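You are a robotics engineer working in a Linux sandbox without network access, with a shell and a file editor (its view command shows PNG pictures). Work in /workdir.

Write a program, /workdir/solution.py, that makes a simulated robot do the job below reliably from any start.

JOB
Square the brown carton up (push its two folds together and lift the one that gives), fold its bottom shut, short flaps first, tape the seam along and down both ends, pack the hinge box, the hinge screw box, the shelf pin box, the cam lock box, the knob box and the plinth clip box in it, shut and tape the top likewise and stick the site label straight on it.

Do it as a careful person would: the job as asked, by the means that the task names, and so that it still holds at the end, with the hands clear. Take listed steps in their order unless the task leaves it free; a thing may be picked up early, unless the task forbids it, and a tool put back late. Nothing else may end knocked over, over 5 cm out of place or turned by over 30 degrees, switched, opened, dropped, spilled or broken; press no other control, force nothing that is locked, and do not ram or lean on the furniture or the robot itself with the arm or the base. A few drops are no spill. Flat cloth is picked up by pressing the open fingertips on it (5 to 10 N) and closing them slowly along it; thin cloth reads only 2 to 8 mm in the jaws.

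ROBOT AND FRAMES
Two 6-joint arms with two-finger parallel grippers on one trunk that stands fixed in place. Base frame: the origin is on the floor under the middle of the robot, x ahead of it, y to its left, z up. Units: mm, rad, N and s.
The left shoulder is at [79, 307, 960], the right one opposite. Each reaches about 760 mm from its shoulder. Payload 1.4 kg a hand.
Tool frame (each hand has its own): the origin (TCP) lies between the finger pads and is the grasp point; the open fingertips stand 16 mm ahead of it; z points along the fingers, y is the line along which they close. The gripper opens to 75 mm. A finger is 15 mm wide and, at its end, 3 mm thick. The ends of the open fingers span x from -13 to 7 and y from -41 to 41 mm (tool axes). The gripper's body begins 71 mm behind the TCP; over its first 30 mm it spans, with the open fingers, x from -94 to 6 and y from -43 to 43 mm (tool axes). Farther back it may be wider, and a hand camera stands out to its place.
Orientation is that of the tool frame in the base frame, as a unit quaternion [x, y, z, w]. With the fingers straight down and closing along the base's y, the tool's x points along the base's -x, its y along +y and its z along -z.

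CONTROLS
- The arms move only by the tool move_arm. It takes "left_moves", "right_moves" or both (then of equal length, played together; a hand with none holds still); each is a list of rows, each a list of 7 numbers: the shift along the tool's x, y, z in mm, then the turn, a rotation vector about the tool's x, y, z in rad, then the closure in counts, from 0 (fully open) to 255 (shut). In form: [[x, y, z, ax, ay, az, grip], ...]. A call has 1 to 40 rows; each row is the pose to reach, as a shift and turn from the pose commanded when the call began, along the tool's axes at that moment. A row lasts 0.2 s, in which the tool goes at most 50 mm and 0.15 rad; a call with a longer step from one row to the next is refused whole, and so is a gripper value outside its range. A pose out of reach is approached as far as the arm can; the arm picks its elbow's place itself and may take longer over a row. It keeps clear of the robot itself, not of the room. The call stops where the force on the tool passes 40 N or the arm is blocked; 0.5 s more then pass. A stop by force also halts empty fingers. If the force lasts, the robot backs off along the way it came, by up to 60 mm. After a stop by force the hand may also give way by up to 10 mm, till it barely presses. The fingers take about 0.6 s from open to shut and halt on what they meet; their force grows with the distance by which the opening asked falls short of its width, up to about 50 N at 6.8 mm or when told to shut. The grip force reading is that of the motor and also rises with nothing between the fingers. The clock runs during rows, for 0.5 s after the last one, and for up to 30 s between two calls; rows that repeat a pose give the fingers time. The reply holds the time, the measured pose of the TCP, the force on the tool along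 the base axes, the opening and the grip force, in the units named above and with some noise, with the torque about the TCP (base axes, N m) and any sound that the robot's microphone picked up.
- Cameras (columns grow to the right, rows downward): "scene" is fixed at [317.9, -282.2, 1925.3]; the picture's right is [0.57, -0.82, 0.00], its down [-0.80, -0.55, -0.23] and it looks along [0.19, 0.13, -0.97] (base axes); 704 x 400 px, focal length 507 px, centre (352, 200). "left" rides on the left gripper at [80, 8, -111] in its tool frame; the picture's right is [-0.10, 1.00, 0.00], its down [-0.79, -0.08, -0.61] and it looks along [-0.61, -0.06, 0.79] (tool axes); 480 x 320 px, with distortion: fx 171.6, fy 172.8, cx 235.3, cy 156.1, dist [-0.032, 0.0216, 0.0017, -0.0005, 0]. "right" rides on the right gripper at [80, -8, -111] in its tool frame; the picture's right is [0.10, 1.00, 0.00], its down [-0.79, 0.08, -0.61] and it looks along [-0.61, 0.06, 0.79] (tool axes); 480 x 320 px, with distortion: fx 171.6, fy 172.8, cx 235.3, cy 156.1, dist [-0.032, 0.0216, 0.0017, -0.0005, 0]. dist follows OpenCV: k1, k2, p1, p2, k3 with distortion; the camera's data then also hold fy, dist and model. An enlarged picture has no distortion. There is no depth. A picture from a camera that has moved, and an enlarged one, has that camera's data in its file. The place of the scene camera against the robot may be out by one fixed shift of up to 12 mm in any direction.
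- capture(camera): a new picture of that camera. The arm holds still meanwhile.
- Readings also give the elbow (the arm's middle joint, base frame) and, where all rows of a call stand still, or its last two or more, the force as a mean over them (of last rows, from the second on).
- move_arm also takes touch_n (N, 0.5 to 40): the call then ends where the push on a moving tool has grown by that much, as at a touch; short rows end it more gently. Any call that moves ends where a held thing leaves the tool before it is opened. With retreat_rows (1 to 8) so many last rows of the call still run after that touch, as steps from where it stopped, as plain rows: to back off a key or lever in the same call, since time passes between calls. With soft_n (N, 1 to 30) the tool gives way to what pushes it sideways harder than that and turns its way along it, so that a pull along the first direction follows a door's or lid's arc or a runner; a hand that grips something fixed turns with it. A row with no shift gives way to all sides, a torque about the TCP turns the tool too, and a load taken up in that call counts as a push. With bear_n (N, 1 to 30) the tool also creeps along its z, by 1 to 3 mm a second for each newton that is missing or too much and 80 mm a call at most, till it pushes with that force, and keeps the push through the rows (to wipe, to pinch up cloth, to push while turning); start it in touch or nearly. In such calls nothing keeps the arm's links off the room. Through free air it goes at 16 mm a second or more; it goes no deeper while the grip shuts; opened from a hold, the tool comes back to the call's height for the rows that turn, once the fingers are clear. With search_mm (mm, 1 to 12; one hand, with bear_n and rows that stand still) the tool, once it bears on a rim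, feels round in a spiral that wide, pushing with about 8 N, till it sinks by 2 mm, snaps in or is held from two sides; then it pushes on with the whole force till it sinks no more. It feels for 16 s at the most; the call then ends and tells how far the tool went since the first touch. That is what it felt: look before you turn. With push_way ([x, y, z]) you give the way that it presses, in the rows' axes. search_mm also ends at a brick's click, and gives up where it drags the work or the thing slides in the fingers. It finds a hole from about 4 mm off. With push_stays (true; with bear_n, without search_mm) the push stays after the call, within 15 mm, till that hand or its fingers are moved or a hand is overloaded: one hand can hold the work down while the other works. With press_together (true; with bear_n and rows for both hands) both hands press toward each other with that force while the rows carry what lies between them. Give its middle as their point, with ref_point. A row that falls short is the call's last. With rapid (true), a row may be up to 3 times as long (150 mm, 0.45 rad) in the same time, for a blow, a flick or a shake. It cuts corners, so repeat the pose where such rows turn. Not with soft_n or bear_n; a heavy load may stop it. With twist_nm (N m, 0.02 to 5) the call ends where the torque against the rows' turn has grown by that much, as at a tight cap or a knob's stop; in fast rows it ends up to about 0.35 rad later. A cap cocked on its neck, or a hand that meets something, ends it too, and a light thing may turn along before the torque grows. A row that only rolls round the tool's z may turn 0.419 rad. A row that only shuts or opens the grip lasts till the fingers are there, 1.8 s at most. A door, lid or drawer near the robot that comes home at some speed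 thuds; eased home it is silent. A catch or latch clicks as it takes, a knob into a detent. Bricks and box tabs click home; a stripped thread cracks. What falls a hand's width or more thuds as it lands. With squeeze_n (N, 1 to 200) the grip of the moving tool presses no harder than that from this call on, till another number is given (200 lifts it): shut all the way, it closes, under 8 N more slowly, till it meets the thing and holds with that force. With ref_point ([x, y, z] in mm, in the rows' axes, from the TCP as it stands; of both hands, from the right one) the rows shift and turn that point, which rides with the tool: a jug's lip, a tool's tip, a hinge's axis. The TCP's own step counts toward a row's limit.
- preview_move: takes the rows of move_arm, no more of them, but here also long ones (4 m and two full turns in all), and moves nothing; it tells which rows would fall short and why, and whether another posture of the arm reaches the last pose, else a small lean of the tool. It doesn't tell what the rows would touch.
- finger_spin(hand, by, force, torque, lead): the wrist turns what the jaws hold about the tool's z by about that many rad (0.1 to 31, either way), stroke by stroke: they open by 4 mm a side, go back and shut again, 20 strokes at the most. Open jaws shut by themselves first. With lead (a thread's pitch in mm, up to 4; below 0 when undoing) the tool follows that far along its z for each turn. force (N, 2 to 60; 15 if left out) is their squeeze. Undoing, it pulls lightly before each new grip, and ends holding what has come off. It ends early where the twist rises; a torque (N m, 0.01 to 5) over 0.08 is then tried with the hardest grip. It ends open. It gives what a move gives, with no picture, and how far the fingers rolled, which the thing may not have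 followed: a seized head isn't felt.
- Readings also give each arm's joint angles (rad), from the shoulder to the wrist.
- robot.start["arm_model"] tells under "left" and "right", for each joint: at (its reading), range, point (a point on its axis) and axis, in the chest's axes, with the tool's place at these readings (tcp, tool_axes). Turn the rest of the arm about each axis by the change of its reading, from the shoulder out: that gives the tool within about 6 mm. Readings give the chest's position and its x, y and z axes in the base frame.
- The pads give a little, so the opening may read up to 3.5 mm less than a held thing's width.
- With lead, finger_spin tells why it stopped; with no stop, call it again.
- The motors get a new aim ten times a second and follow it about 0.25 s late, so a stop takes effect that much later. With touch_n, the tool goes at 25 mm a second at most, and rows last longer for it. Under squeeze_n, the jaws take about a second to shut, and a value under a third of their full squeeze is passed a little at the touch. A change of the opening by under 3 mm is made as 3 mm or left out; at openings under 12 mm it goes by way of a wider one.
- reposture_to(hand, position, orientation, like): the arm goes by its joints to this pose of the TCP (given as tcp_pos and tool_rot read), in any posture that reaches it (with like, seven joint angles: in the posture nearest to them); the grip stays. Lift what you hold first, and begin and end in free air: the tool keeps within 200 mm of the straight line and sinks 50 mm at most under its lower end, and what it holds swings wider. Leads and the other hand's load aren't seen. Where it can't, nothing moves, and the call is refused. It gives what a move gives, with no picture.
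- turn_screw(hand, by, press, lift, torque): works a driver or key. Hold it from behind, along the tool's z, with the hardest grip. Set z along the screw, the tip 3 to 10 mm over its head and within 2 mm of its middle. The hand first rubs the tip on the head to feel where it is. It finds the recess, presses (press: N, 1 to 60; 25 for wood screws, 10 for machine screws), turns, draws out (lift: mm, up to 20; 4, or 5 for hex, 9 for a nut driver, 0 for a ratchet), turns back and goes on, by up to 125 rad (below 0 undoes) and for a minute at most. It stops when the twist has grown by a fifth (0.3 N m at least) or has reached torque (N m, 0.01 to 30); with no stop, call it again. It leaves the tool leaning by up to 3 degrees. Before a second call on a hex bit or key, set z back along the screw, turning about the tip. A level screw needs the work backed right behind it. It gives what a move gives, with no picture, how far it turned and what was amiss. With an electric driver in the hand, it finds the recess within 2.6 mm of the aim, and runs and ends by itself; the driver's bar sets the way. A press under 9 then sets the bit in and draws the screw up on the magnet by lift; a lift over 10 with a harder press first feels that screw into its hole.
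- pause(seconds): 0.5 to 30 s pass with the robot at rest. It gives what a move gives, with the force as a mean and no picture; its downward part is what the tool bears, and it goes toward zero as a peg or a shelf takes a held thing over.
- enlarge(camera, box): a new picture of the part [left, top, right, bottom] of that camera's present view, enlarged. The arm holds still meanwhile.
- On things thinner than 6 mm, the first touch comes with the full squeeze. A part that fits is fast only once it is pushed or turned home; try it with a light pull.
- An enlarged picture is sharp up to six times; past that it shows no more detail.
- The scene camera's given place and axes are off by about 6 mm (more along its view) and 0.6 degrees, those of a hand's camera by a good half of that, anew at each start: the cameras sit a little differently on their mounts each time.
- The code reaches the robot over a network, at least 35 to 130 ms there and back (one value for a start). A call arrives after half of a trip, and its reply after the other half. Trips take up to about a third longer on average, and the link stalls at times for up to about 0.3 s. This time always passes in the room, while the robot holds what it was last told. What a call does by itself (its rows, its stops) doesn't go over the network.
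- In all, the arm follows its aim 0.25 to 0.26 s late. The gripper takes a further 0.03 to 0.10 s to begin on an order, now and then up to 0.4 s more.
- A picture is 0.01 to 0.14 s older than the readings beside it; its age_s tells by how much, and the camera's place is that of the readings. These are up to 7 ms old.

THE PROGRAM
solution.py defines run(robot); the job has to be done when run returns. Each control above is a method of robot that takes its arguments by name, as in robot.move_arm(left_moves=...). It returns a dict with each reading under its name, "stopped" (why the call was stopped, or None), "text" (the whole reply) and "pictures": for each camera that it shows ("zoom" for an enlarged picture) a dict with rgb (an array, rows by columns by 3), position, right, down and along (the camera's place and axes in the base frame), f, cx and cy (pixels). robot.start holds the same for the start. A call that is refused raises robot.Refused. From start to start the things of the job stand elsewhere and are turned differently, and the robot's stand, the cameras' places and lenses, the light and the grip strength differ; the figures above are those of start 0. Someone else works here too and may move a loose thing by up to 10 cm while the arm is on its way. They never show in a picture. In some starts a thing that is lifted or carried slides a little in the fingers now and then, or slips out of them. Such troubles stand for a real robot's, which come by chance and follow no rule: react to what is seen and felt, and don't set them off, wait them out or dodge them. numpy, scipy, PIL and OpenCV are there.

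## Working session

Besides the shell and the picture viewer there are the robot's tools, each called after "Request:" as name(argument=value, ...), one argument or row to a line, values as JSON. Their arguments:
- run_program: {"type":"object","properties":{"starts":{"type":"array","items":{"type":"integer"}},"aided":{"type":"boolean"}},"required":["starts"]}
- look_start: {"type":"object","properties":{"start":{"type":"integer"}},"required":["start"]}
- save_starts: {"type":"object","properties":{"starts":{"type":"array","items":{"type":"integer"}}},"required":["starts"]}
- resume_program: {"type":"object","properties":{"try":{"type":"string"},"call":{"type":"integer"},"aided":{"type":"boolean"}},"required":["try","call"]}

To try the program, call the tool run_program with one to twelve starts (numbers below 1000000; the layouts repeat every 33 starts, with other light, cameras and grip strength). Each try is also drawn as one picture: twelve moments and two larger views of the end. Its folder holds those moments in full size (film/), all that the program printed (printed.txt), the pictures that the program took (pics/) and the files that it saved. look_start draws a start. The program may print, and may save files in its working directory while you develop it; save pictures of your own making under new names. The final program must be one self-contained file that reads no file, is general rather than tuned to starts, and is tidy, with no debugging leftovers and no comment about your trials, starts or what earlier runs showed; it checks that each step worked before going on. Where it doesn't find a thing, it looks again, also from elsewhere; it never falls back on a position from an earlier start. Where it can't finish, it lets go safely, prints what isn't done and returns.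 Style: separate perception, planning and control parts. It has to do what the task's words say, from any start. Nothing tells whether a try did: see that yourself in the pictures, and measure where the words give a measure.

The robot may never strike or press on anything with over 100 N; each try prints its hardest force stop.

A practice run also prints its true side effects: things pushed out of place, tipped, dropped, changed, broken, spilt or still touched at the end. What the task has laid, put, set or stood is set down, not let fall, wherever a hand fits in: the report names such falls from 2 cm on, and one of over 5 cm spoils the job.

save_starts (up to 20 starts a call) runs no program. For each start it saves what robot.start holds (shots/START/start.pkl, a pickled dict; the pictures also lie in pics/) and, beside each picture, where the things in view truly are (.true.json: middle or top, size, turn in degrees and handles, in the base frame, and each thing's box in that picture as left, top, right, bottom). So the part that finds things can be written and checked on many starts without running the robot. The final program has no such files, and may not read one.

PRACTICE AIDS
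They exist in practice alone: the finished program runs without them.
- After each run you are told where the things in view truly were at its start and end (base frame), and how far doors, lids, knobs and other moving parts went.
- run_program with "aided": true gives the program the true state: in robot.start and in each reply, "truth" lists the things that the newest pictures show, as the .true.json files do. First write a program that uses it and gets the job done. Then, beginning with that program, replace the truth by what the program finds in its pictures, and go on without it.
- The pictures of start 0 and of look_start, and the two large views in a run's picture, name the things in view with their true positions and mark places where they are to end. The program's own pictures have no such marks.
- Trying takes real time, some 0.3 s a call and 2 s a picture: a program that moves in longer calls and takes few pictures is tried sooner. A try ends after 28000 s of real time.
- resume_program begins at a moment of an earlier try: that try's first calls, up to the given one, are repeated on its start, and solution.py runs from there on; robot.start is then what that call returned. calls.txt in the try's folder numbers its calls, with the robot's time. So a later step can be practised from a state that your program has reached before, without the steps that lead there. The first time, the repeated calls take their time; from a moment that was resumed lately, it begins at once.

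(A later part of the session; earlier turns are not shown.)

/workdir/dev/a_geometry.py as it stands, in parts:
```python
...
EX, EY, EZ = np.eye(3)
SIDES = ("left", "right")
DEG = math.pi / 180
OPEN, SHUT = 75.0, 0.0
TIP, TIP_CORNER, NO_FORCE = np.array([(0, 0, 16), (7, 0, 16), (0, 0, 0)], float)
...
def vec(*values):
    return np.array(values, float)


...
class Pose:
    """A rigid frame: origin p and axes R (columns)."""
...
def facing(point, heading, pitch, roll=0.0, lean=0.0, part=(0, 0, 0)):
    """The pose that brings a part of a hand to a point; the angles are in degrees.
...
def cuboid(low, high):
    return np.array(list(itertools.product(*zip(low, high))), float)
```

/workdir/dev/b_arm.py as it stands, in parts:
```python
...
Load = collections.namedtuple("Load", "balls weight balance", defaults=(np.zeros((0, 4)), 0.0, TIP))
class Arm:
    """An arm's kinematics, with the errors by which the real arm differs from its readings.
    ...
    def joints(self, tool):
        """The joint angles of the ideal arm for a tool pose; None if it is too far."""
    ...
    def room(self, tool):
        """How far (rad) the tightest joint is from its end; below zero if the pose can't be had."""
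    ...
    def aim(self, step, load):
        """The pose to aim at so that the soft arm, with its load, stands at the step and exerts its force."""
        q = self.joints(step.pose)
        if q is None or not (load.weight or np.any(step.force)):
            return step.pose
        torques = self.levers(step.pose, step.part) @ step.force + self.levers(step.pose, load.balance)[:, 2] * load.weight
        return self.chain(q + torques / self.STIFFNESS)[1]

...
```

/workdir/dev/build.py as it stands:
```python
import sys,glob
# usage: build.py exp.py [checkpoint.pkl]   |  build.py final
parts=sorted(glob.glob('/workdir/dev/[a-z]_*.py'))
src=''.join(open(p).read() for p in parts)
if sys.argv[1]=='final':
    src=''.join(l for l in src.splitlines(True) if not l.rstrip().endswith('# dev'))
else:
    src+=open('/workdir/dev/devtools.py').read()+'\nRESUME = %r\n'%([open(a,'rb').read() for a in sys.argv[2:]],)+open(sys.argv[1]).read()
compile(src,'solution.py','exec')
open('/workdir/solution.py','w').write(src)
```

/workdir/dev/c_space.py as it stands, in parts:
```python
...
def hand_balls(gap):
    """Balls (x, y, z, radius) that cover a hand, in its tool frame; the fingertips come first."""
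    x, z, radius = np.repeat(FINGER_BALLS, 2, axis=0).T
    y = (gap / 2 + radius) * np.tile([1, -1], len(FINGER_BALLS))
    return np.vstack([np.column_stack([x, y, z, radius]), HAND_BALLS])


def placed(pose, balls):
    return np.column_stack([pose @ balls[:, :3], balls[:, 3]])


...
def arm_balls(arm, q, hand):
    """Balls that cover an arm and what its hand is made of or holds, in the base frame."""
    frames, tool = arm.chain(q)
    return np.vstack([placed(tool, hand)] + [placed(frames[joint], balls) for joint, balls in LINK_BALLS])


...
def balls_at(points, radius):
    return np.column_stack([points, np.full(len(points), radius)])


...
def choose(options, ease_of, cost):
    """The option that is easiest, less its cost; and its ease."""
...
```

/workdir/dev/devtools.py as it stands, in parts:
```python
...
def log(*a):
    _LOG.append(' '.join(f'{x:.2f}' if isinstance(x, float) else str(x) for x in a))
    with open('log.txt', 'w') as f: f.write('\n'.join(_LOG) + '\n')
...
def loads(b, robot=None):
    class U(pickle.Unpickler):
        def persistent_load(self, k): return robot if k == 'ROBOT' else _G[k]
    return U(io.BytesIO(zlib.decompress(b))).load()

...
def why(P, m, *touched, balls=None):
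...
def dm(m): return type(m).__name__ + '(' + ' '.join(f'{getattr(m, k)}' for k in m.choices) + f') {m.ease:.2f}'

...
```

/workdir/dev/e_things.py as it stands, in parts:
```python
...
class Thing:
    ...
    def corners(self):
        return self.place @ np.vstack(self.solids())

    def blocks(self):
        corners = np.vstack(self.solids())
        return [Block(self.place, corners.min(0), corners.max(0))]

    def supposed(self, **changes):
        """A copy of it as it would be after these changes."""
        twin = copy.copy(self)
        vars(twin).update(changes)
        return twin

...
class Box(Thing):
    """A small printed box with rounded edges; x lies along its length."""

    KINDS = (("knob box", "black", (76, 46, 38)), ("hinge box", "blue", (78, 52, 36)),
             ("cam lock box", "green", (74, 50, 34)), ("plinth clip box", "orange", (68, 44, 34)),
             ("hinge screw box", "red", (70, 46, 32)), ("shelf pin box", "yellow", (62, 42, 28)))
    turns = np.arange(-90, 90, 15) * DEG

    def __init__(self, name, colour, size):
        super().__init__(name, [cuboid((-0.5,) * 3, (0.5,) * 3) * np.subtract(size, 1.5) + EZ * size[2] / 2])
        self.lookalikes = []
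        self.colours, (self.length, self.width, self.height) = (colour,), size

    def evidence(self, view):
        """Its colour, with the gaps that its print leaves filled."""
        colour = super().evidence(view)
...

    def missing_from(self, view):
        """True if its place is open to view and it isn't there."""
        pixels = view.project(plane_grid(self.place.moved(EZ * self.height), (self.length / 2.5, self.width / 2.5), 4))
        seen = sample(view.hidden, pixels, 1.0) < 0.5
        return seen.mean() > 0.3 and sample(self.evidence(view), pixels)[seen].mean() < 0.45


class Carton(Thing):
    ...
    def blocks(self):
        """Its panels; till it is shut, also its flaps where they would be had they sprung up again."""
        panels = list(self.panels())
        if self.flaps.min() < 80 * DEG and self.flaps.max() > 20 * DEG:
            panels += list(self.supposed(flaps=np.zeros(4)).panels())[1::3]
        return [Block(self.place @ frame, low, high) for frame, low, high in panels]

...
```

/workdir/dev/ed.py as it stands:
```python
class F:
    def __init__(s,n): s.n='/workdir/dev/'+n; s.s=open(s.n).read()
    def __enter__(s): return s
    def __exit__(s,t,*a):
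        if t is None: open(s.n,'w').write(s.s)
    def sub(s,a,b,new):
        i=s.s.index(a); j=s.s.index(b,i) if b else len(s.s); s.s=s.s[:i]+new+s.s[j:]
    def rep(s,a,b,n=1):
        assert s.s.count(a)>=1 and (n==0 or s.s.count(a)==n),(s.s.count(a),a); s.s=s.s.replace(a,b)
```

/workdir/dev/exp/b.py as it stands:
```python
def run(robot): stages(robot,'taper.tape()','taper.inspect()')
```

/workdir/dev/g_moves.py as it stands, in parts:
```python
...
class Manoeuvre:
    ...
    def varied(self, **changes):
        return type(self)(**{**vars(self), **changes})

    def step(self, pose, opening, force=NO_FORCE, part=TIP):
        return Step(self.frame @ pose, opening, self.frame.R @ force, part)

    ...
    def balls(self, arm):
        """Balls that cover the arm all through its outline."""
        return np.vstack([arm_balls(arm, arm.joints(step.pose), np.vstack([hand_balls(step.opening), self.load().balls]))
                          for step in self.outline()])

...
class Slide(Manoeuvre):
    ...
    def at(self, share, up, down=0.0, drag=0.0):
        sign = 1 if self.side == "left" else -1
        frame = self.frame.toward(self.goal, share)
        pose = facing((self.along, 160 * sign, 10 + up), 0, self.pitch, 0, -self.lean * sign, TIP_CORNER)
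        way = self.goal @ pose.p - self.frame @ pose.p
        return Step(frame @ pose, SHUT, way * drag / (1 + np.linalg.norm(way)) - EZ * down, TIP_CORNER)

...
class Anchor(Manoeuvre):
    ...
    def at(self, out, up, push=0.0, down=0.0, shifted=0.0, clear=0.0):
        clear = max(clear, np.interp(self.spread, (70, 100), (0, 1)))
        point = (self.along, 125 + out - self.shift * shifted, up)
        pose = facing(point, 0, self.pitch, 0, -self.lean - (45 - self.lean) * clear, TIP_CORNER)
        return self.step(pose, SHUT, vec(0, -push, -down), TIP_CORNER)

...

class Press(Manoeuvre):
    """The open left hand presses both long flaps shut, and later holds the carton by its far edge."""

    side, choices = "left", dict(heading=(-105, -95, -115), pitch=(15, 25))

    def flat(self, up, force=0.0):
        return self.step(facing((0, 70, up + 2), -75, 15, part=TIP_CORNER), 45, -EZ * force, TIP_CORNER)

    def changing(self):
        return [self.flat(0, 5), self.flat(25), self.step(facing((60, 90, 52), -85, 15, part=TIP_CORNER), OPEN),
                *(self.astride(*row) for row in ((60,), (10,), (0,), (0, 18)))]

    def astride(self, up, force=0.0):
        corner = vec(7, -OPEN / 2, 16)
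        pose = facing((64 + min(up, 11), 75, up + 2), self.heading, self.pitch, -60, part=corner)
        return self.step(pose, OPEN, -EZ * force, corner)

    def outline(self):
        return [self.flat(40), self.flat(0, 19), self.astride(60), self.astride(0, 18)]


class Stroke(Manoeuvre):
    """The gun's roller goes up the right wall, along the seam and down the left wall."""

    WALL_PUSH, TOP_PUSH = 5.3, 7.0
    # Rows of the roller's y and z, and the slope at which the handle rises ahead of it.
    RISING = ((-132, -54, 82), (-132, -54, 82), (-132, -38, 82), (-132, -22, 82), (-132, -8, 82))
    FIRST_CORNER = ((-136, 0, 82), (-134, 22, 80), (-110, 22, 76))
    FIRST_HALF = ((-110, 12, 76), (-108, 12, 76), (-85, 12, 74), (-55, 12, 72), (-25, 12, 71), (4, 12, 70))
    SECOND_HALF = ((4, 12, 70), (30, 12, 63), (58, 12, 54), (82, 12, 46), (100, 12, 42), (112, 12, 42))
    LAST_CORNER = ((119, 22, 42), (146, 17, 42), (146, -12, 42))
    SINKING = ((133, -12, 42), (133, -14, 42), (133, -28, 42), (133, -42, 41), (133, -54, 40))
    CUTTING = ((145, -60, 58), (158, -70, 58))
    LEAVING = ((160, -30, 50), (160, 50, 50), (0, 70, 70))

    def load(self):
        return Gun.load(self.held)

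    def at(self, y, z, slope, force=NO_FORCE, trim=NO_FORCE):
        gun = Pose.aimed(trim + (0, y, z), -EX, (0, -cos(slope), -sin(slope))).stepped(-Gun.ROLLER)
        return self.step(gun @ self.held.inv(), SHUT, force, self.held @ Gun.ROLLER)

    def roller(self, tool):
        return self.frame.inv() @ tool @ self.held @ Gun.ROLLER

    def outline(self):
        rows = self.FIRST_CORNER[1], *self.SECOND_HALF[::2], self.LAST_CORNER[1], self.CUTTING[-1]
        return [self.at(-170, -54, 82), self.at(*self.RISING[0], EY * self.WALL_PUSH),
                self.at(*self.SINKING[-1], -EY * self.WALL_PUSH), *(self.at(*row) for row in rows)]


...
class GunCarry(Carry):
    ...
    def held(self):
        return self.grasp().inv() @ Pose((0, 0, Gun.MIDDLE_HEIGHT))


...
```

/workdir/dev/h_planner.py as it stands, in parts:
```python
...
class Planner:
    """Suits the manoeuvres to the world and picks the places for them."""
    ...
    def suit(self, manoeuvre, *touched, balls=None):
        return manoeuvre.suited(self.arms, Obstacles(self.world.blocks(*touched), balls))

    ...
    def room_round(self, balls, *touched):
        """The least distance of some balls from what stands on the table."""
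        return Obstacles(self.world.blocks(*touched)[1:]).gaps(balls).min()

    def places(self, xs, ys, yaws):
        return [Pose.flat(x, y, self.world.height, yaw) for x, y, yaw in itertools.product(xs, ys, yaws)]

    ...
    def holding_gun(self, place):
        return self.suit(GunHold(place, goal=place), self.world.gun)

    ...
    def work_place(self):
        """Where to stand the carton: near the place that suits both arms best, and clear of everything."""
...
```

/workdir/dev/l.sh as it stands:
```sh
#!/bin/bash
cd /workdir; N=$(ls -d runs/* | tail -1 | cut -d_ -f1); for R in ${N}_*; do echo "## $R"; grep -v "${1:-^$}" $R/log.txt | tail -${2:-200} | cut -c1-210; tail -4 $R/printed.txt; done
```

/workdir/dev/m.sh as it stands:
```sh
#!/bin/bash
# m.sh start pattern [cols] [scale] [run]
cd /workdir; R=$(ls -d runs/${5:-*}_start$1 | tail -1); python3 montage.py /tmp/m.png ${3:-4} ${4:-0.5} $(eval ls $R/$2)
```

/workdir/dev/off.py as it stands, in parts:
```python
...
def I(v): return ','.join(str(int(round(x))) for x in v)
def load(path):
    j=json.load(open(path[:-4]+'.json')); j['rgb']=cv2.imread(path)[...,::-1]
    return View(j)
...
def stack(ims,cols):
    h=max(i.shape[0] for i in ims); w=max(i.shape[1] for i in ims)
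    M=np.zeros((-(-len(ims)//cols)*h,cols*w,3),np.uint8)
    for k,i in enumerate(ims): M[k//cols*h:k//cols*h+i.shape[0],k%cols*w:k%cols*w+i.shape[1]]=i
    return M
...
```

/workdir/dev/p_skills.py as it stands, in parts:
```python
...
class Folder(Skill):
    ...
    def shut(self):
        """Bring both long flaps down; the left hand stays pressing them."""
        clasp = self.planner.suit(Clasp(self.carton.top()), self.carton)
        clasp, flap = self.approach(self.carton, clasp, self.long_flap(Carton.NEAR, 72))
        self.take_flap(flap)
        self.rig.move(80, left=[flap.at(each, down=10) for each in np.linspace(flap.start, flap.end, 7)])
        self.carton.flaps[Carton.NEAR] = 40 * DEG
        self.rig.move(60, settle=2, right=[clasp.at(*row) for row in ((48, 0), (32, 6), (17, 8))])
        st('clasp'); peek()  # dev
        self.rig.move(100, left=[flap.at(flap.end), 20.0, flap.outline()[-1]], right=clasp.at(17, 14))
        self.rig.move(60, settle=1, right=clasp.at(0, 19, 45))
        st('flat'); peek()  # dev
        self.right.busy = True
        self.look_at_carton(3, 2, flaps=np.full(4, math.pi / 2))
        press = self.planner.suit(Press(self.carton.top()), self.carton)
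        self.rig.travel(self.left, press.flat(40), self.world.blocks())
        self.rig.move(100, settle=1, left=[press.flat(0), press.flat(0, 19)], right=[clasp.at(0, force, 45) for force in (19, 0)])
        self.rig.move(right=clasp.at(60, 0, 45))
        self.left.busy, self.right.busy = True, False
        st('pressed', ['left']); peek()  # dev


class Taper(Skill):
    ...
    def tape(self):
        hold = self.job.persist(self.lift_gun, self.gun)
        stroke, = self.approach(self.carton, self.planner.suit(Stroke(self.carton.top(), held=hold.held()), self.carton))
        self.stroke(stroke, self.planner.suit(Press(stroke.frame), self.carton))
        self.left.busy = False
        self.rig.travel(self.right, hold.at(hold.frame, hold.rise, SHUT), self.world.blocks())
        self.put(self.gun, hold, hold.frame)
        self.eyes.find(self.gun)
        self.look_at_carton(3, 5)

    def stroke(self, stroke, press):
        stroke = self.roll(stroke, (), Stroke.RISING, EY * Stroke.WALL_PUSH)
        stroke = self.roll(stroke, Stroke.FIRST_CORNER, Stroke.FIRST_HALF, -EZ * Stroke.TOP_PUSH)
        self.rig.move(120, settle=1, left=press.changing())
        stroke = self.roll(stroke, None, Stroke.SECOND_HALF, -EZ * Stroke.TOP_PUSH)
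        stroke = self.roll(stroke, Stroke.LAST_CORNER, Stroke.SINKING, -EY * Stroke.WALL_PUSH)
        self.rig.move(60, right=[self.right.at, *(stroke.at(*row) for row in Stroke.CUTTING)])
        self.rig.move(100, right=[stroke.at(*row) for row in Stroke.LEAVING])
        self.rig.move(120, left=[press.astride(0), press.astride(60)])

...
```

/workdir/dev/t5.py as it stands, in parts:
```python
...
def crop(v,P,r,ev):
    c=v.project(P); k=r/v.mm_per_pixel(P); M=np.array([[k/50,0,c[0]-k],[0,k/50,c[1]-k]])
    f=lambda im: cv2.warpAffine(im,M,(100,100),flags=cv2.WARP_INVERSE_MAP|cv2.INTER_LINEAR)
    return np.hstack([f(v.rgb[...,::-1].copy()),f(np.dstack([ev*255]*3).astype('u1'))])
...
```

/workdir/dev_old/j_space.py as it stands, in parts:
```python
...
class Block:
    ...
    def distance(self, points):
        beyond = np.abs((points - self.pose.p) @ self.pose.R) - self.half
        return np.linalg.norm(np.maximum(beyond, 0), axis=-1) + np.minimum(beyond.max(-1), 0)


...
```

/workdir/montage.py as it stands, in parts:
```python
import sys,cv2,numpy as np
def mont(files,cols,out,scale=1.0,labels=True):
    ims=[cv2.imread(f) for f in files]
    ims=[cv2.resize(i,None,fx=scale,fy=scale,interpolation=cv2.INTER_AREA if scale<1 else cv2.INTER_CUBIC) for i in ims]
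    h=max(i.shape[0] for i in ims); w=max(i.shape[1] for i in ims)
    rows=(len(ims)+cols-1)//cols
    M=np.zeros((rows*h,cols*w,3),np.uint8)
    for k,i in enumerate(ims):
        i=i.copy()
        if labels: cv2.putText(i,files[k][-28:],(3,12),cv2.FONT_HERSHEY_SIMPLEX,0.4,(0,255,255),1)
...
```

View /tmp/m.png

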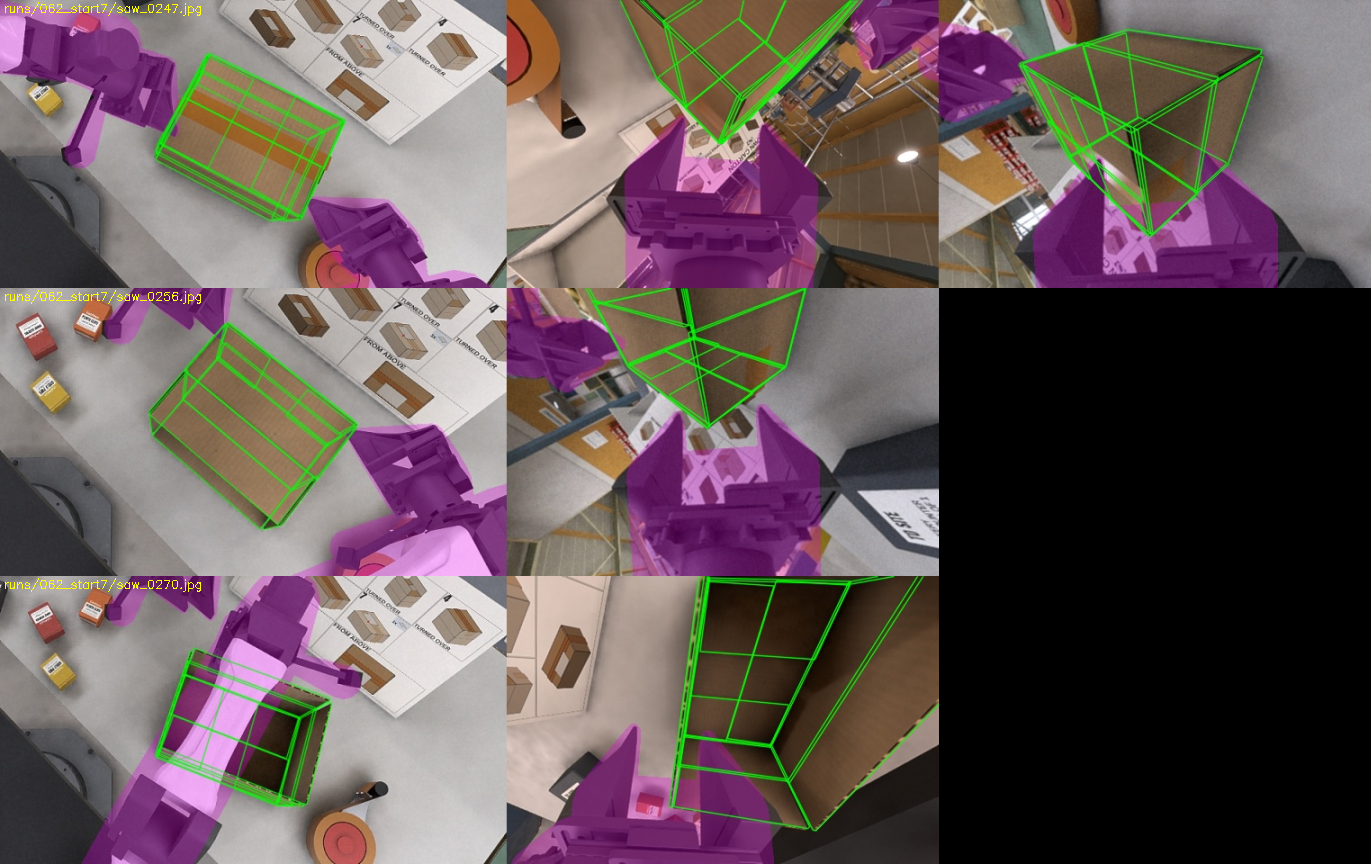

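```bash
cd /workdir/dev && sed -n 1,14p off.py; cat > q1.py <<'E'
from off import *
n,job=loads(open('../runs/062_start7/cp_shut.pkl','rb').read()); P=job.planner; A=P.arms
hold=P.holding_gun(job.world.gun.place)
def B(side,pose,op,load=Load()): return arm_balls(A[side],A[side].joints(pose),np.vstack([hand_balls(op),load.balls]))
def gap(a,b):
    D=spatial.distance.cdist(a[:,:3],b[:,:3])-a[:,3:]-b[:,3]; i,j=np.unravel_index(D.argmin(),D.shape); return f'{D.min():.0f}({i},{j})'
for place in ((475,-260,17),(460,-255,22),(440,-230,22),(475,-285,22),(460,-255,28)):
    top=Pose.flat(*place[:2],927,place[2]*DEG); S=Stroke(top,held=hold.held()); print(place)
    for h,p in ((-105,15),(-115,15),(-125,15),(-115,5)):
        pr=Press(top,heading=h,pitch=p); s=pr.astride(0,18); L=B('left',s.pose,75); La=B('left',A['left'].aim(s,Load()),75); out=[]
        for r,f in ((Stroke.SECOND_HALF[2],-EZ*7),(Stroke.LAST_CORNER[1],NO_FORCE),(Stroke.SINKING[-1],-EY*5.3),(Stroke.CUTTING[0],NO_FORCE)):
            t=S.at(*r,f); out.append(gap(L,B('right',t.pose,22,S.load()))+'/'+gap(La,B('right',A['right'].aim(t,S.load()),22)))
        print('  ',h,p,'room',round(A['left'].room(s.pose)/DEG),round(A['left'].room(A['left'].aim(s,Load()))/DEG),*out)
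E
OMP_NUM_THREADS=1 python3 q1.py
```

```text
# offline helpers
import glob,json,pickle,os,sys,time
for _p in sorted(glob.glob('/workdir/dev/[a-z]_*.py')): exec(compile(open(_p).read(),_p,'exec'))
np.set_printoptions(precision=1, suppress=True, linewidth=170)
def I(v): return ','.join(str(int(round(x))) for x in v)
def load(path):
    j=json.load(open(path[:-4]+'.json')); j['rgb']=cv2.imread(path)[...,::-1]
    return View(j)
def rect(v,frame,ur,vr,res,grid=10):
    """picture of the frame's xy plane: x to the right, y down"""
    us=np.arange(ur[0],ur[1],res);vs=np.arange(vr[0],vr[1],res)
    U,V=np.meshgrid(us,vs); px=v.project(frame@np.stack([U,V,U*0],-1)).astype('f4')
    im=cv2.remap(v.rgb[...,::-1].copy(),px[...,0],px[...,1],cv2.INTER_CUBIC)
    if grid:
(475, -260, 17)
   -105 15 room 10 15 36(1,36)/179(33,16) 44(13,36)/92(32,14) 14(33,43)/52(32,24) 37(13,30)/111(33,14)Traceback (most recent call last):
  File "/workdir/dev/q1.py", line 10, in <module>
    pr=Press(top,heading=h,pitch=p); s=pr.astride(0,18); L=B('left',s.pose,75); La=B('left',A['left'].aim(s,Load()),75); out=[]
                                                           ~^^^^^^^^^^^^^^^^^^
  File "/workdir/dev/q1.py", line 4, in B
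    def B(side,pose,op,load=Load()): return arm_balls(A[side],A[side].joints(pose),np.vstack([hand_balls(op),load.balls]))
                                            ~~~~~~~~~^^^^^^^^^^^^^^^^^^^^^^^^^^^^^^^^^^^^^^^^^^^^^^^^^^^^^^^^^^^^^^^^^^^^^
  File "/workdir/dev/c_space.py", line 39, in arm_balls
    frames, tool = arm.chain(q)
                   ~~~~~~~~~^^^
  File "/workdir/dev/b_arm.py", line 75, in chain
    for k, angle in enumerate(q - vec(0, 0, math.pi / 2, 0, 0, 0)):
                              ~~^~~~~~~~~~~~~~~~~~~~~~~~~~~~~~~~~
TypeError: unsupported operand type(s) for -: 'NoneType' and 'float'
```

```bash
cd /workdir/dev && python3 - <<'E'
from ed import F
with F('q1.py') as f:
    f.sub("for place in",None,'''for place in ((475,-260,17),(460,-255,22),(440,-230,22),(475,-285,22),(460,-255,28)):
    top=Pose.flat(*place[:2],927,place[2]*DEG); S=Stroke(top,held=hold.held()); print(place,dm(P.suit(Press(top),job.world.carton)))
    for h,p in ((-95,15),(-105,15),(-115,15),(-105,5),(-115,5)):
        pr=Press(top,heading=h,pitch=p); s=pr.astride(0,18)
        if A['left'].room(s.pose)<0: continue
        L=B('left',s.pose,75); out=[]
        for r,f in ((Stroke.SECOND_HALF[2],-EZ*7),(Stroke.LAST_CORNER[1],NO_FORCE),(Stroke.SINKING[-1],-EY*5.3),(Stroke.CUTTING[0],NO_FORCE)):
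            t=S.at(*r,f); out.append(gap(L,B('right',t.pose,22,S.load()))+'/'+gap(L,B('right',A['right'].aim(t,S.load()),22)))
        print('  ',h,p,'room',round(A['left'].room(s.pose)/DEG),round(A['left'].room(A['left'].aim(s,Load()))/DEG),*out)
''')
E
OMP_NUM_THREADS=1 python3 q1.py; python3 -c "
from PIL import Image
im=Image.open('/workdir/runs/063_start7/film.png'); im.crop((0,600,1280,1000)).save('/tmp/m.png')"
```

```text
(475, -260, 17) Press(-95 15) 1.00
   -95 15 room 34 39 36(1,36)/117(15,0) 32(33,18)/43(32,24) 2(34,43)/30(34,18) 28(13,30)/78(34,16)
   -105 15 room 10 15 36(1,36)/122(13,0) 44(13,36)/63(32,24) 14(33,43)/40(33,18) 37(13,30)/83(35,2)
   -105 5 room 19 24 37(1,36)/131(15,0) 43(13,36)/75(32,24) 24(33,43)/44(33,18) 39(13,30)/101(33,16)
(460, -255, 22) Press(-105 15) 1.00
   -95 15 room 47 52 36(1,36)/117(15,0) 35(13,36)/49(32,18) 15(34,43)/47(34,18) 28(13,30)/86(36,0)
   -105 15 room 36 42 36(1,36)/122(13,0) 43(33,43)/55(32,18) 27(34,43)/59(34,18) 37(13,30)/90(35,2)
   -115 15 room 15 19 36(1,36)/127(13,0) 54(13,36)/71(32,18) 29(33,43)/61(33,18) 47(13,30)/94(35,2)
   -105 5 room 33 36 37(1,36)/131(13,0) 43(13,36)/67(32,18) 29(33,43)/58(33,18) 39(13,30)/102(33,16)
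   -115 5 room 23 27 37(1,36)/136(13,0) 53(13,36)/81(32,16) 38(33,43)/64(33,18) 49(13,30)/108(34,2)
(440, -230, 22) Press(-105 15) 1.00
   -95 15 room 45 51 36(1,36)/118(15,0) 23(33,43)/37(32,18) 12(34,43)/47(34,18) 28(13,30)/77(33,18)
   -105 15 room 35 42 36(1,36)/124(13,0) 27(32,43)/42(32,18) 26(34,43)/59(34,18) 37(13,30)/81(33,18)
   -115 15 room 25 36 36(1,36)/129(13,0) 30(32,43)/50(32,18) 27(33,43)/65(33,18) 47(13,30)/86(33,18)
   -105 5 room 32 35 37(1,36)/132(15,0) 33(32,43)/53(32,18) 22(33,43)/56(33,18) 39(13,30)/88(32,18)
   -115 5 room 22 26 37(1,36)/138(13,0) 43(32,43)/65(32,16) 30(32,43)/62(33,18) 49(13,30)/92(32,18)
(475, -285, 22) Press(-95 15) 1.00
   -95 15 room 40 45 36(1,36)/115(13,0) 35(13,36)/67(32,24) 22(34,43)/52(34,18) 28(13,30)/89(36,0)
   -105 15 room 22 26 36(1,36)/120(13,0) 44(13,36)/79(32,18) 34(34,43)/63(34,18) 37(13,30)/96(36,0)
   -105 5 room 27 32 37(1,36)/129(13,0) 43(13,36)/90(32,16) 42(33,43)/67(33,18) 39(13,30)/118(33,16)
(460, -255, 28) Press(-105 15) 1.00
   -95 15 room 54 59 36(1,36)/115(13,0) 35(13,36)/66(32,18) 30(29,35)/66(34,18) 28(13,30)/91(38,2)
   -105 15 room 42 49 36(1,36)/120(13,0) 44(13,36)/73(32,18) 41(13,30)/79(34,18) 37(13,30)/102(35,2)
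   -115 15 room 32 40 36(1,36)/126(13,0) 54(13,36)/82(32,18) 51(13,30)/88(33,18) 47(13,30)/106(35,2)
   -105 5 room 40 43 37(1,36)/129(13,0) 43(13,36)/81(32,18) 43(13,30)/80(33,18) 39(13,30)/116(32,18)
   -115 5 room 29 32 37(1,36)/135(13,0) 53(13,36)/94(32,16) 53(13,30)/87(33,18) 49(13,30)/118(34,2)
```

View /tmp/m.png

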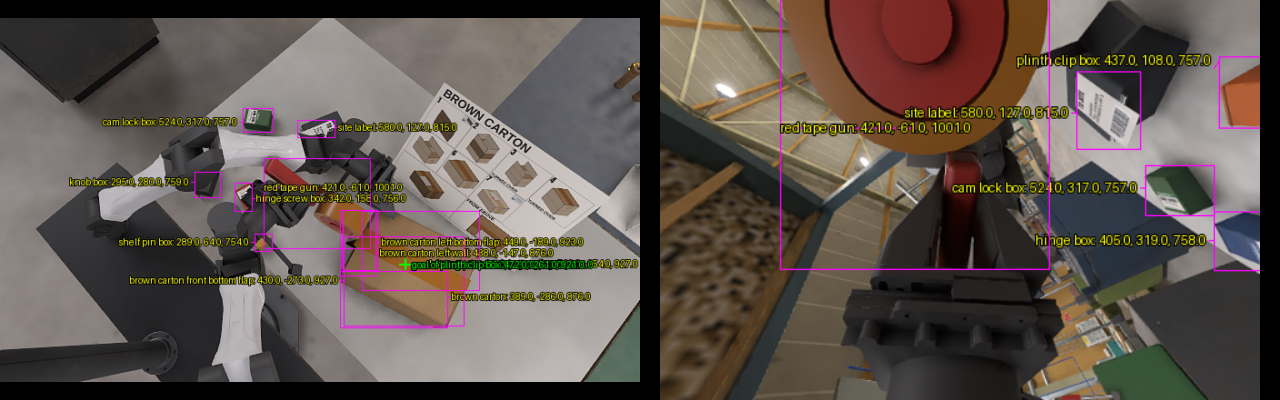

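```bash
cd /workdir/dev && python3 - <<'E'
from ed import F
with F('g_moves.py') as f:
    f.sub("class Press(Manoeuvre):","class Stroke",'''class Press(Manoeuvre):
    """The left hand presses both long flaps shut."""

    side = "left"

    def at(self, up, force=0.0):
        return self.step(facing((0, 70, up + 2), -75, 15, part=TIP_CORNER), 45, -EZ * force, TIP_CORNER)

    def outline(self):
        return [self.at(40), self.at(0, 19)]


class Steady(Manoeuvre):
    """Astride the far edge of the shut flaps, the open left hand holds the carton still."""

    side, choices = "left", dict(heading=(-105, -113, -98), pitch=(12, 6, 20))
    CORNER = vec(7, -OPEN / 2, 16)

    def at(self, up, force=0.0):
        pose = facing((64 + min(up, 11), 75, up + 2), self.heading, self.pitch, -60, part=self.CORNER)
        return self.step(pose, OPEN, -EZ * force, self.CORNER)

    def entry(self):
        press = Press(self.frame)
        return [press.at(0, 5), press.at(25), self.step(facing((60, 90, 52), -85, 15, part=TIP_CORNER), OPEN),
                self.at(60), self.at(10), self.at(0), self.at(0, 18)]

    def outline(self):
        return [self.at(0, 18)]


''')
with F('p_skills.py') as f:
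    f.rep("press = self.planner.suit(Press(self.carton.top()), self.carton)","press = Press(self.carton.top())")
    f.rep("press.flat(","press.at(",0)
    f.rep("self.stroke(stroke, self.planner.suit(Press(stroke.frame), self.carton))","self.stroke(stroke, self.planner.suit(Steady(stroke.frame), self.carton, balls=stroke.balls(self.right.arm)))")
    f.rep("def stroke(self, stroke, press):\n","def stroke(self, stroke, steady):\n        log('plan', dm(steady))  # dev\n")
    f.rep("press.changing()","steady.entry()")
    f.rep("right=[self.right.at, *(stroke.at(*row) for row in Stroke.CUTTING)]","right=[stroke.at(*row) for row in Stroke.CUTTING]")
    f.rep("[press.astride(0), press.astride(60)]","[steady.at(0), steady.at(60)]")
E
python3 build.py exp/b.py ../runs/062_start7/cp_shut.pkl && OMP_NUM_THREADS=1 python3 dry.py 7 | tail -12
```

```text
plan GunHold(105) 1.00
plan Stroke() 1.00
plan Steady(-105 6) 0.97
dry ok 95 s[ WARN:0@1.658] global loadsave.cpp:1063 imwrite_ Unsupported depth image for selected encoder is fallbacked to CV_8U.
```

Request:
resume_program(
  try="062_start7",
  call=200,
  aided=true,
)

```text
start 7: the program ran to its end; ended at 440 s after 55 calls; force stops 0; side effects: none; picture: runs/064_start7/film.png
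truly, at the start (base frame, mm): brown carton middle [411.0, -120.0, 742.0], turned -90.0 degrees; hinge box middle [405.0, 319.0, 758.0], turned -64.0 degrees; brown carton inside top [366.0, -120.0, 828.0], turned -90.0 degrees; hinge screw box middle [342.0, 158.0, 756.0], turned 165.0 degrees; shelf pin box middle [289.0, 64.0, 754.0], turned 177.0 degrees; cam lock box middle [524.0, 317.0, 757.0], turned -144.0 degrees; knob box middle [295.0, 280.0, 759.0], turned 122.0 degrees; plinth clip box middle [437.0, 108.0, 757.0], turned -72.0 degrees; site label middle [580.0, 127.0, 815.0], turned -111.0 degrees; brown carton left bottom flap middle [321.0, -84.0, 749.0], turned to 0.0 degrees (shut 90.0, open 0.0); brown carton front bottom flap middle [317.0, -119.0, 742.0], turned to 0.0 degrees (shut 90.0, open 0.0); brown carton left wall middle [411.0, -85.0, 749.0], turned to 2.0 degrees (shut 90.0, open 0.0); brown carton back bottom flap middle [316.0, -289.0, 752.0], turned to 0.0 degrees (shut 90.0, open 0.0); brown carton left top flap middle [501.0, -86.0, 749.0], turned to 0.0 degrees (shut 90.0, open 0.0); brown carton front top flap middle [505.0, -121.0, 742.0], turned to 0.0 degrees (shut 90.0, open 0.0); brown carton back wall middle [410.0, -290.0, 752.0], turned to 178.0 degrees (shut 90.0, open 0.0)
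truly, at the end (base frame, mm): brown carton middle [388.0, -286.0, 876.0], turned -73.0 degrees; hinge box middle [405.0, 319.0, 758.0], turned -64.0 degrees; brown carton inside top [471.0, -261.0, 921.0], turned -73.0 degrees; hinge screw box middle [342.0, 158.0, 756.0], turned 165.0 degrees; shelf pin box middle [289.0, 64.0, 754.0], turned 177.0 degrees; cam lock box middle [524.0, 317.0, 757.0], turned -144.0 degrees; knob box middle [295.0, 280.0, 759.0], turned 122.0 degrees; site label middle [580.0, 127.0, 815.0], turned -111.0 degrees; brown carton left wall middle [437.0, -147.0, 876.0], turned to 87.8 degrees (shut 90.0, open 0.0); brown carton right wall middle [507.0, -381.0, 876.0], turned to 87.8 degrees (shut 90.0, open 0.0); brown carton right bottom flap middle [496.0, -339.0, 922.0], turned to 91.3 degrees (shut 90.0, open 0.0); brown carton left bottom flap middle [448.0, -189.0, 923.0], turned to 90.2 degrees (shut 90.0, open 0.0); brown carton front bottom flap middle [429.0, -274.0, 927.0], turned to 90.2 degrees (shut 90.0, open 0.0); brown carton left top flap middle [437.0, -147.0, 787.0], turned to 0.0 degrees (shut 90.0, open 0.0); red tape gun middle [403.0, -560.0, 769.0], turned 35.0 degrees; brown carton right top flap middle [507.0, -381.0, 787.0], turned to -0.0 degrees (shut 90.0, open 0.0)
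truly, parts that move: brown carton left bottom flap turns from 90 (shut) to 0 (open) degrees: 0 at the start, 0 to 90.2 on the way, 90.2 at the end; brown carton front bottom flap turns from 90 (shut) to 0 (open) degrees: 0 at the start, 0 to 90.3 on the way, 90.2 at the end; brown carton left wall turns from 90 (shut) to 0 (open) degrees: 2 at the start, 2 to 87.8 on the way, 87.8 at the end; brown carton back bottom flap turns from 90 (shut) to 0 (open) degrees: 0 at the start, 0 to 90.3 on the way, 90.3 at the end; brown carton left top flap turns from 90 (shut) to 0 (open) degrees: 0 at the start, 0 to 0 on the way, 0 at the end; brown carton front top flap turns from 90 (shut) to 0 (open) degrees: 0 at the start, 0 to 0 on the way, 0 at the end; brown carton back wall turns from 90 (shut) to 0 (open) degrees: 178 at the start, 92.2 to 178 on the way, 92.2 at the end; brown carton right bottom flap turns from 90 (shut) to 0 (open) degrees: 91.3 at the start, 91.3 to 91.3 on the way, 91.3 at the end
[ WARN:0@137.626] global loadsave.cpp:1063 imwrite_ Unsupported depth image for selected encoder is fallbacked to CV_8U.
```

```bash
cd /workdir && dev/l.sh 'heard: rip$\|roller (-' 20; rm /tmp/m.png; dev/m.sh 7 'tape_*.png' 1 1.5
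```

```text
## runs/064_start7
[212]  saw carton by sl [0.35, 0.76, 0.76, 0.77] at 475,-260/17 moved 1,0/0.8 spread 88 flaps 90,89,90,90
plan Steady(-105 6) 0.99
   roller (4, 12, 70) -1,1,0 trim 2,7,0 push [ 0.6  0.6 -7.3]
   roller (4, 12, 70) -1,-1,0 trim 0,0,0 push [ 0.4  0.3 -7.3]
   roller (30, 12, 63) -4,-5,-1 trim 0,1,0 push [ 0.8  0.4 -7.6]
   roller (58, 12, 54) -1,-3,0 trim 2,3,0 push [-0.3  0.8 -6.8]
   roller (82, 12, 46) -2,-2,0 trim 3,4,0 push [ 0.3  0.5 -7.1]
   roller (100, 12, 42) -1,-1,0 trim 4,5,0 push [ 0.3  0.6 -7.1]
   roller (112, 12, 42) -1,-1,0 trim 4,6,0 push [-0.1  0.8 -7. ]
   roller (133, -12, 42) -2,-4,2 trim 0,0,0 push [ 0.5 -5.1 -0.3]
   roller (133, -14, 42) 0,-1,2 trim 1,0,-1 push [ 1.5 -6.  -1. ]
   roller (133, -28, 42) 1,0,5 trim 1,0,-2 push [ 1.8 -6.3 -1.9]
   roller (133, -42, 41) 2,0,-1 trim 1,0,-4 push [-0.  -5.4 -0.5]
   roller (133, -54, 40) 3,0,0 trim 0,0,-4 push [-0.7 -5.  -0.4]
   !! 239 heard: snap
[246]  saw tape gun by r [0.52, 0.99, 0.99, 0.99] at 409,-551/37 moved 1,0/1.3
[247]  saw carton by s [0.34, 0.74, 0.74, 0.74] at 474,-261/17 moved -1,-1/0.3 spread 88 flaps 88,87,90,86
    truth: carton 388,-286,876 yaw -73.0 tilt 90, bbf 90, bw 92, fbf 90, lbf 90, lw 88, rbf 91
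== checkpoint tape call 248 t428
== checkpoint inspect call 255 t440
[ WARN:0@137.626] global loadsave.cpp:1063 imwrite_ Unsupported depth image for selected encoder is fallbacked to CV_8U.
```

View /tmp/m.png

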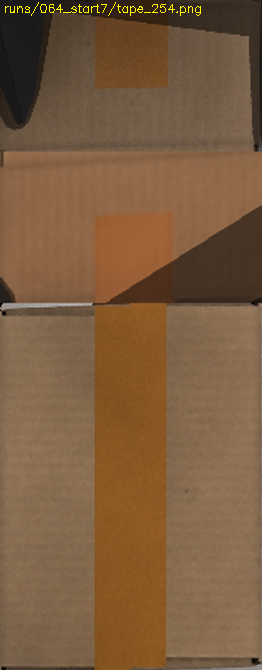

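```bash
cd /workdir/dev
python3 - <<'E'
from ed import F
with F('g_moves.py') as f:
    f.s+='''

class BoxCarry(Carry):
    """By the upper part of a box's long sides."""

    choices = dict(pitch=(85, 72, 60, 48, 38), spare=(18, 12))

    @property
    def opening(self):
        return min(OPEN, self.box.width + self.spare)

    def grasp(self):
        return facing(((self.pitch - 90) / 3.5, 0, self.box.height - 9), 0, self.pitch)
'''
with F('e_things.py') as f:
    f.rep('''    def missing_from(self''','''    def ends(self):
        """Its place, and the same turned end for end."""
        return self.place, self.place @ Pose.flat(0, 0, 0, math.pi)

    def load(self, place):
        """The box as the load of a hand in whose tool frame it has this place."""
        radius = self.height / 2 + 3
        centres = np.array(list(itertools.product((-1, 0, 1), (-1, 1), [0]))) * (vec(self.length, self.width, 0) / 2 - 14)
        return Load(placed(place, balls_at(centres + EZ * self.height / 2, radius)), self.WEIGHT, place @ (EZ * self.height / 2))

    def missing_from(self''')
    f.rep('''    turns = np.arange(-90, 90, 15) * DEG
''','''    WEIGHT = 1.0
    turns = np.arange(-90, 90, 15) * DEG
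''')
with F('h_planner.py') as f:
    f.s+='''
    def taking_box(self, box, pitch):
        """The manoeuvre by which the right hand takes a box for packing."""
        options = [self.suit(BoxCarry(end, goal=end, box=box, pitch=pitch), box) for end in box.ends()]
        return max(options, key=lambda option: option.ease)

    def passing_box(self, box, pitch):
        """The manoeuvre that brings a box to where the right hand can take it for packing."""
        world = self.world
        grasps = [self.suit(BoxCarry(end, goal=end, box=box, side=side), box) for side in SIDES for end in box.ends()]
        grasp = max(grasps, key=lambda option: option.ease + option.pitch / 500)

        def ease_of(goal):
            found = min(1, self.room_round(box.load(goal).balls, box) / 30, (goal.p[0] - world.edge - 45) / 15)
            found = found if found < 0 else min(found, self.suit(grasp.varied(frame=goal, goal=goal), box).ease)
            return found if found < 0 else min(found, self.taking_box(box.supposed(place=goal), pitch).ease)

        goals = self.places(range(270, 481, 30), range(-90, 181, 30), vec(0, -25, 25, -55, 55) * DEG)
        goal, found = choose(goals, ease_of, lambda goal: math.dist(goal.p[:2], (380, 0)) / 500 + abs(goal.yaw) / 10)
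        return grasp.varied(goal=goal, ease=min(found, grasp.ease))
'''
E
cat > q2.py <<'E'
from off import *
L=loads(open('layouts.pkl','rb').read()); A={s:Arm(s) for s in SIDES}
SL=(("hinge box",-27,-72,0,55),("knob box",30,-72,0,55),("cam lock box",-27,7,0,90),("plinth clip box",30,3,0,90),("hinge screw box",-25,-20,36,82),("shelf pin box",29,-20,38,82))
for s in range(int(sys.argv[1]),20,2):
    w=L[s]; w.edge=round(w.edge/50-.3)*50; w.surveyed=True; w.gun.taken_from=None; P=Planner(A,w); t0=time.time()
    vars(w.carton).update(place=P.work_place(),lying=False,spread=math.pi/2,other_end_shut=True); w.gun.place=Pose.flat(410,-550,740,.7)
    out=[]
    for n,x,y,z,p in SL:
        b=next(b for b in w.boxes if b.name==n); slot=w.carton.place@Pose.flat(x,y,8+z,-math.pi/2)
        st=P.suit(BoxCarry(slot,goal=slot,box=b,pitch=p,rise=195-z),w.carton).ease
        m=P.taking_box(b,p)
        if m.ease>.3: out.append(f'D{m.ease:.1f}/{st:.1f}')
        else:
            m=P.passing_box(b,p); out.append(f'{m.side[0]}{m.pitch}>{I(m.goal.p[:2])} {m.ease:.1f}/{st:.1f}'+(' !!'+why(P,m,b) if m.ease<.3 else ''))
        b.place=None
    print(s,I(w.carton.place.p[:2]),' | '.join(out),f'{time.time()-t0:.0f}s',flush=True)
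E
export OMP_NUM_THREADS=1; (timeout 550 python3 q2.py 0 > /tmp/a.txt 2>&1 & timeout 550 python3 q2.py 1 > /tmp/b.txt 2>&1; wait); sort -n /tmp/a.txt /tmp/b.txt
```

```text
0 490,-285 D0.9/1.0 | l60>450,60 1.0/1.0 | l38>420,60 0.5/0.4 | r60>420,60 0.1/-5.8 !!step0 ball13 carton 1mm | D1.0/0.7 | l48>420,0 0.4/-1.5 4s
1 460,-255 l85>390,0 1.0/1.0 | l72>390,0 1.0/1.0 | l85>390,0 1.0/0.8 | l85>390,0 1.0/-1.0 | l85>390,0 -0.5/1.0 !!step1 ball19 stand -3mm | r48>390,0 0.4/0.3 4s
2 475,-255 D0.8/1.0 | l85>420,150 1.0/1.0 | l48>480,0 -0.2/0.6 !!step3 ball1 shelf  -8mm | r60>480,0 -0.1/-1.4 !!step3 ball1 shelf  -6mm | D0.9/0.8 | l48>420,0 0.4/0.0 4s
3 475,-270 l85>420,150 1.0/1.0 | l72>420,150 1.0/1.0 | l72>480,30 0.3/0.6 !!step3 ball0 table 8mm | l60>480,-30 -0.1/-1.4 !!step1 ball15 carton -1mm | D1.0/0.8 | r48>420,0 0.4/0.1 6s
4 460,-255 l72>360,-60 0.8/1.0 | l85>360,150 1.0/1.0 | l85>360,-30 0.5/0.8 | l85>360,-30 0.6/-1.0 | l85>450,0 1.0/1.0 | D0.4/0.3 5s
5 460,-255 l85>360,-30 1.0/1.0 | D1.0/1.0 | l85>360,-30 1.0/0.8 | r48>390,0 0.8/-1.0 | D1.0/1.0 | l85>390,0 0.4/0.3 4s
6 460,-255 l85>360,0 1.0/1.0 | l85>360,0 -5.8/1.0 !!step0 joints None | l72>390,0 1.0/0.8 | D0.7/-1.0 | l85>390,0 1.0/1.0 | r48>390,0 0.4/0.3 4s
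7 460,-255 l85>390,0 1.0/1.0 | l85>390,0 1.0/1.0 | l85>390,0 1.0/0.8 | l72>390,0 1.0/-1.0 | l85>390,0 1.0/1.0 | D0.4/0.3 0s
8 460,-255 l85>390,-30 0.5/1.0 | l72>450,-30 0.8/1.0 | l85>420,-30 0.8/0.8 | l72>450,0 1.0/-1.0 | l85>450,0 1.0/1.0 | D0.4/0.3 5s
9 460,-255 l85>300,120 0.1/1.0 !!step0 joints -46,9,129,45,-4,117 | D1.0/1.0 | l85>360,60 1.0/0.8 | r72>390,30 1.0/-1.0 | D1.0/1.0 | l48>390,0 0.4/0.3 6s
10 460,-285 D1.0/1.0 | D1.0/1.0 | l72>390,90 1.0/0.7 | r72>390,90 0.0/-1.0 !!step1 ball15 carton 0mm | D1.0/1.0 | D0.4/0.4 1s
11 460,-255 l85>330,-30 1.0/1.0 | l85>330,-30 1.0/1.0 | r48>360,-30 -0.4/0.8 !!step1 ball15 site l -3mm | l85>390,0 1.0/-1.0 | l85>390,0 1.0/1.0 | D0.4/0.3 1s
12 475,-255 l72>420,-30 0.3/1.0 | D1.0/1.0 | l85>420,-30 -0.0/0.6 !!step3 ball38 carton -1mm | l60>420,-30 0.5/-1.4 | l85>450,-30 0.1/0.8 !!step3 ball6 shelf  1mm | D0.4/0.0 4s
13 460,-255 l85>450,180 1.0/1.0 | D1.0/1.0 | l85>360,60 1.0/0.8 | r72>390,30 1.0/-1.0 | r60>360,30 1.0/1.0 | r85>360,0 0.0/0.3 !!step1 ball29 stand 0mm 6s
14 475,-255 l72>420,120 0.3/1.0 !!step0 joints -23,60,46,58,-8,27 | D1.0/1.0 | l85>480,0 -5.8/0.6 !!step0 joints None | l85>480,0 -0.0/-1.4 !!step2 joints None | D1.0/0.8 | D0.4/0.0 3s
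15 460,-255 l85>390,-30 1.0/1.0 | D0.5/1.0 | l85>390,-30 1.0/0.8 | D0.4/-1.0 | l85>420,0 1.0/1.0 | D0.4/0.3 1s
16 460,-285 D1.0/1.0 | D1.0/1.0 | l85>390,60 1.0/0.7 | D1.0/-1.0 | l48>390,0 0.7/1.0 | l85>390,0 0.4/0.4 4s
17 460,-270 D1.0/1.0 | D1.0/1.0 | l72>360,0 1.0/0.8 | l85>330,0 1.0/-1.0 | l85>360,0 1.0/1.0 | r48>360,0 0.4/0.4 4s
18 460,-255 l85>330,-60 0.8/1.0 | l72>330,-60 0.9/1.0 | l85>360,90 1.0/0.8 | D1.0/-1.0 | l85>390,0 1.0/1.0 | l85>390,0 0.4/0.3 7s
19 460,-255 D0.5/1.0 | l72>390,180 1.0/1.0 | l85>420,0 0.5/0.8 | r72>450,-30 0.8/-1.0 | l85>420,30 1.0/1.0 | D0.4/0.3 3s
```

```bash
cd /workdir/dev && cat > q3.py <<'E'
from off import *
L=loads(open('layouts.pkl','rb').read()); A={s:Arm(s) for s in SIDES}
BoxCarry.choices=dict(pitch=(85, 72, 60, 48, 38, 30), spare=(18, 12)); BoxCarry.rise=55
BoxCarry.grasp=lambda self: facing(((self.pitch - 90) / 3.5, 0, max(self.box.height - 9,23)), 0, self.pitch)
ims=[]
for s in range(20):
    w=L[s]; w.edge=round(w.edge/50-.3)*50; w.surveyed=True; w.gun.taken_from=None; P=Planner(A,w)
    vars(w.carton).update(place=P.work_place(),lying=False,spread=math.pi/2,other_end_shut=True); w.gun.place=Pose.flat(410,-550,740,.7)
    im=np.full((260,330,3),255,np.uint8); px=lambda p:np.stack([(480-p[...,1])*.36,(880-p[...,0])*.36],-1).round().astype(np.int32)
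    for t,c in ((w.carton,(60,110,160)),(w.label,(0,0,0)),(w.card,(180,180,180))):
        for b in t.blocks(): cv2.polylines(im,[cv2.convexHull(px(b.pose@cuboid(-b.half,b.half)))],True,c,1)
    cv2.line(im,tuple(px(vec(w.edge,480,0)).tolist()),tuple(px(vec(w.edge,-480,0)).tolist()),(0,0,0)); cv2.circle(im,tuple(px(A['left'].base).tolist()),int(520*.36),(200,200,200))
    for b in w.boxes:
        g=max([P.suit(BoxCarry(e,goal=e,box=b,side=side),b) for side in SIDES for e in b.ends()],key=lambda m:m.ease)
        if g.ease<.6: print(s,b.name,I(b.place.p[:2]),round(b.place.yaw/DEG),g.side,dm(g),why(P,g,b))
        cv2.fillConvexPoly(im,cv2.convexHull(px(b.corners())),dict(black=(40,40,40),blue=(200,80,0),green=(0,150,0),orange=(0,130,255),red=(0,0,220),yellow=(0,220,220))[b.colours[0]])
    cv2.putText(im,str(s),(3,18),0,.6,(0,0,0)); ims.append(im)
cv2.imwrite('/tmp/m.png',np.vstack([np.hstack(ims[i:i+5]) for i in range(0,20,5)]))
E
OMP_NUM_THREADS=1 python3 q3.py
```

```text
0 cam lock box 628,78 4 left BoxCarry(38 12) 0.46 step1 ball11 site l 3mm
0 plinth clip box 542,-88 1 right BoxCarry(60 12) 0.12 step0 ball13 carton 1mm
1 hinge screw box 264,112 -162 left BoxCarry(85 12) -0.50 step1 ball19 stand -3mm
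2 cam lock box 676,164 157 left BoxCarry(48 18) -0.28 step1 ball29 knob b -4mm
3 plinth clip box 525,-75 -27 left BoxCarry(60 12) -0.09 step1 ball15 carton -1mm
6 knob box 643,168 -111 left BoxCarry(85 18) -5.77 step0 joints None
9 hinge box 271,116 17 left BoxCarry(85 18) 0.09 step0 joints -46,11,131,41,-4,117
10 plinth clip box 492,-88 1 right BoxCarry(72 12) 0.01 step1 ball15 carton 0mm
11 cam lock box 467,202 62 right BoxCarry(48 12) -0.38 step1 ball15 site l -3mm
13 shelf pin box 282,-38 1 left BoxCarry(85 18) 0.01 step1 ball29 stand 0mm
14 cam lock box 732,103 -68 left BoxCarry(85 18) -5.77 step0 joints None
16 hinge screw box 667,41 -23 left BoxCarry(48 18) 0.56 step1 ball29 cam lo 7mm
18 shelf pin box 281,28 14 left BoxCarry(85 18) 0.59 step0 joints -55,25,112,45,-5,111
```

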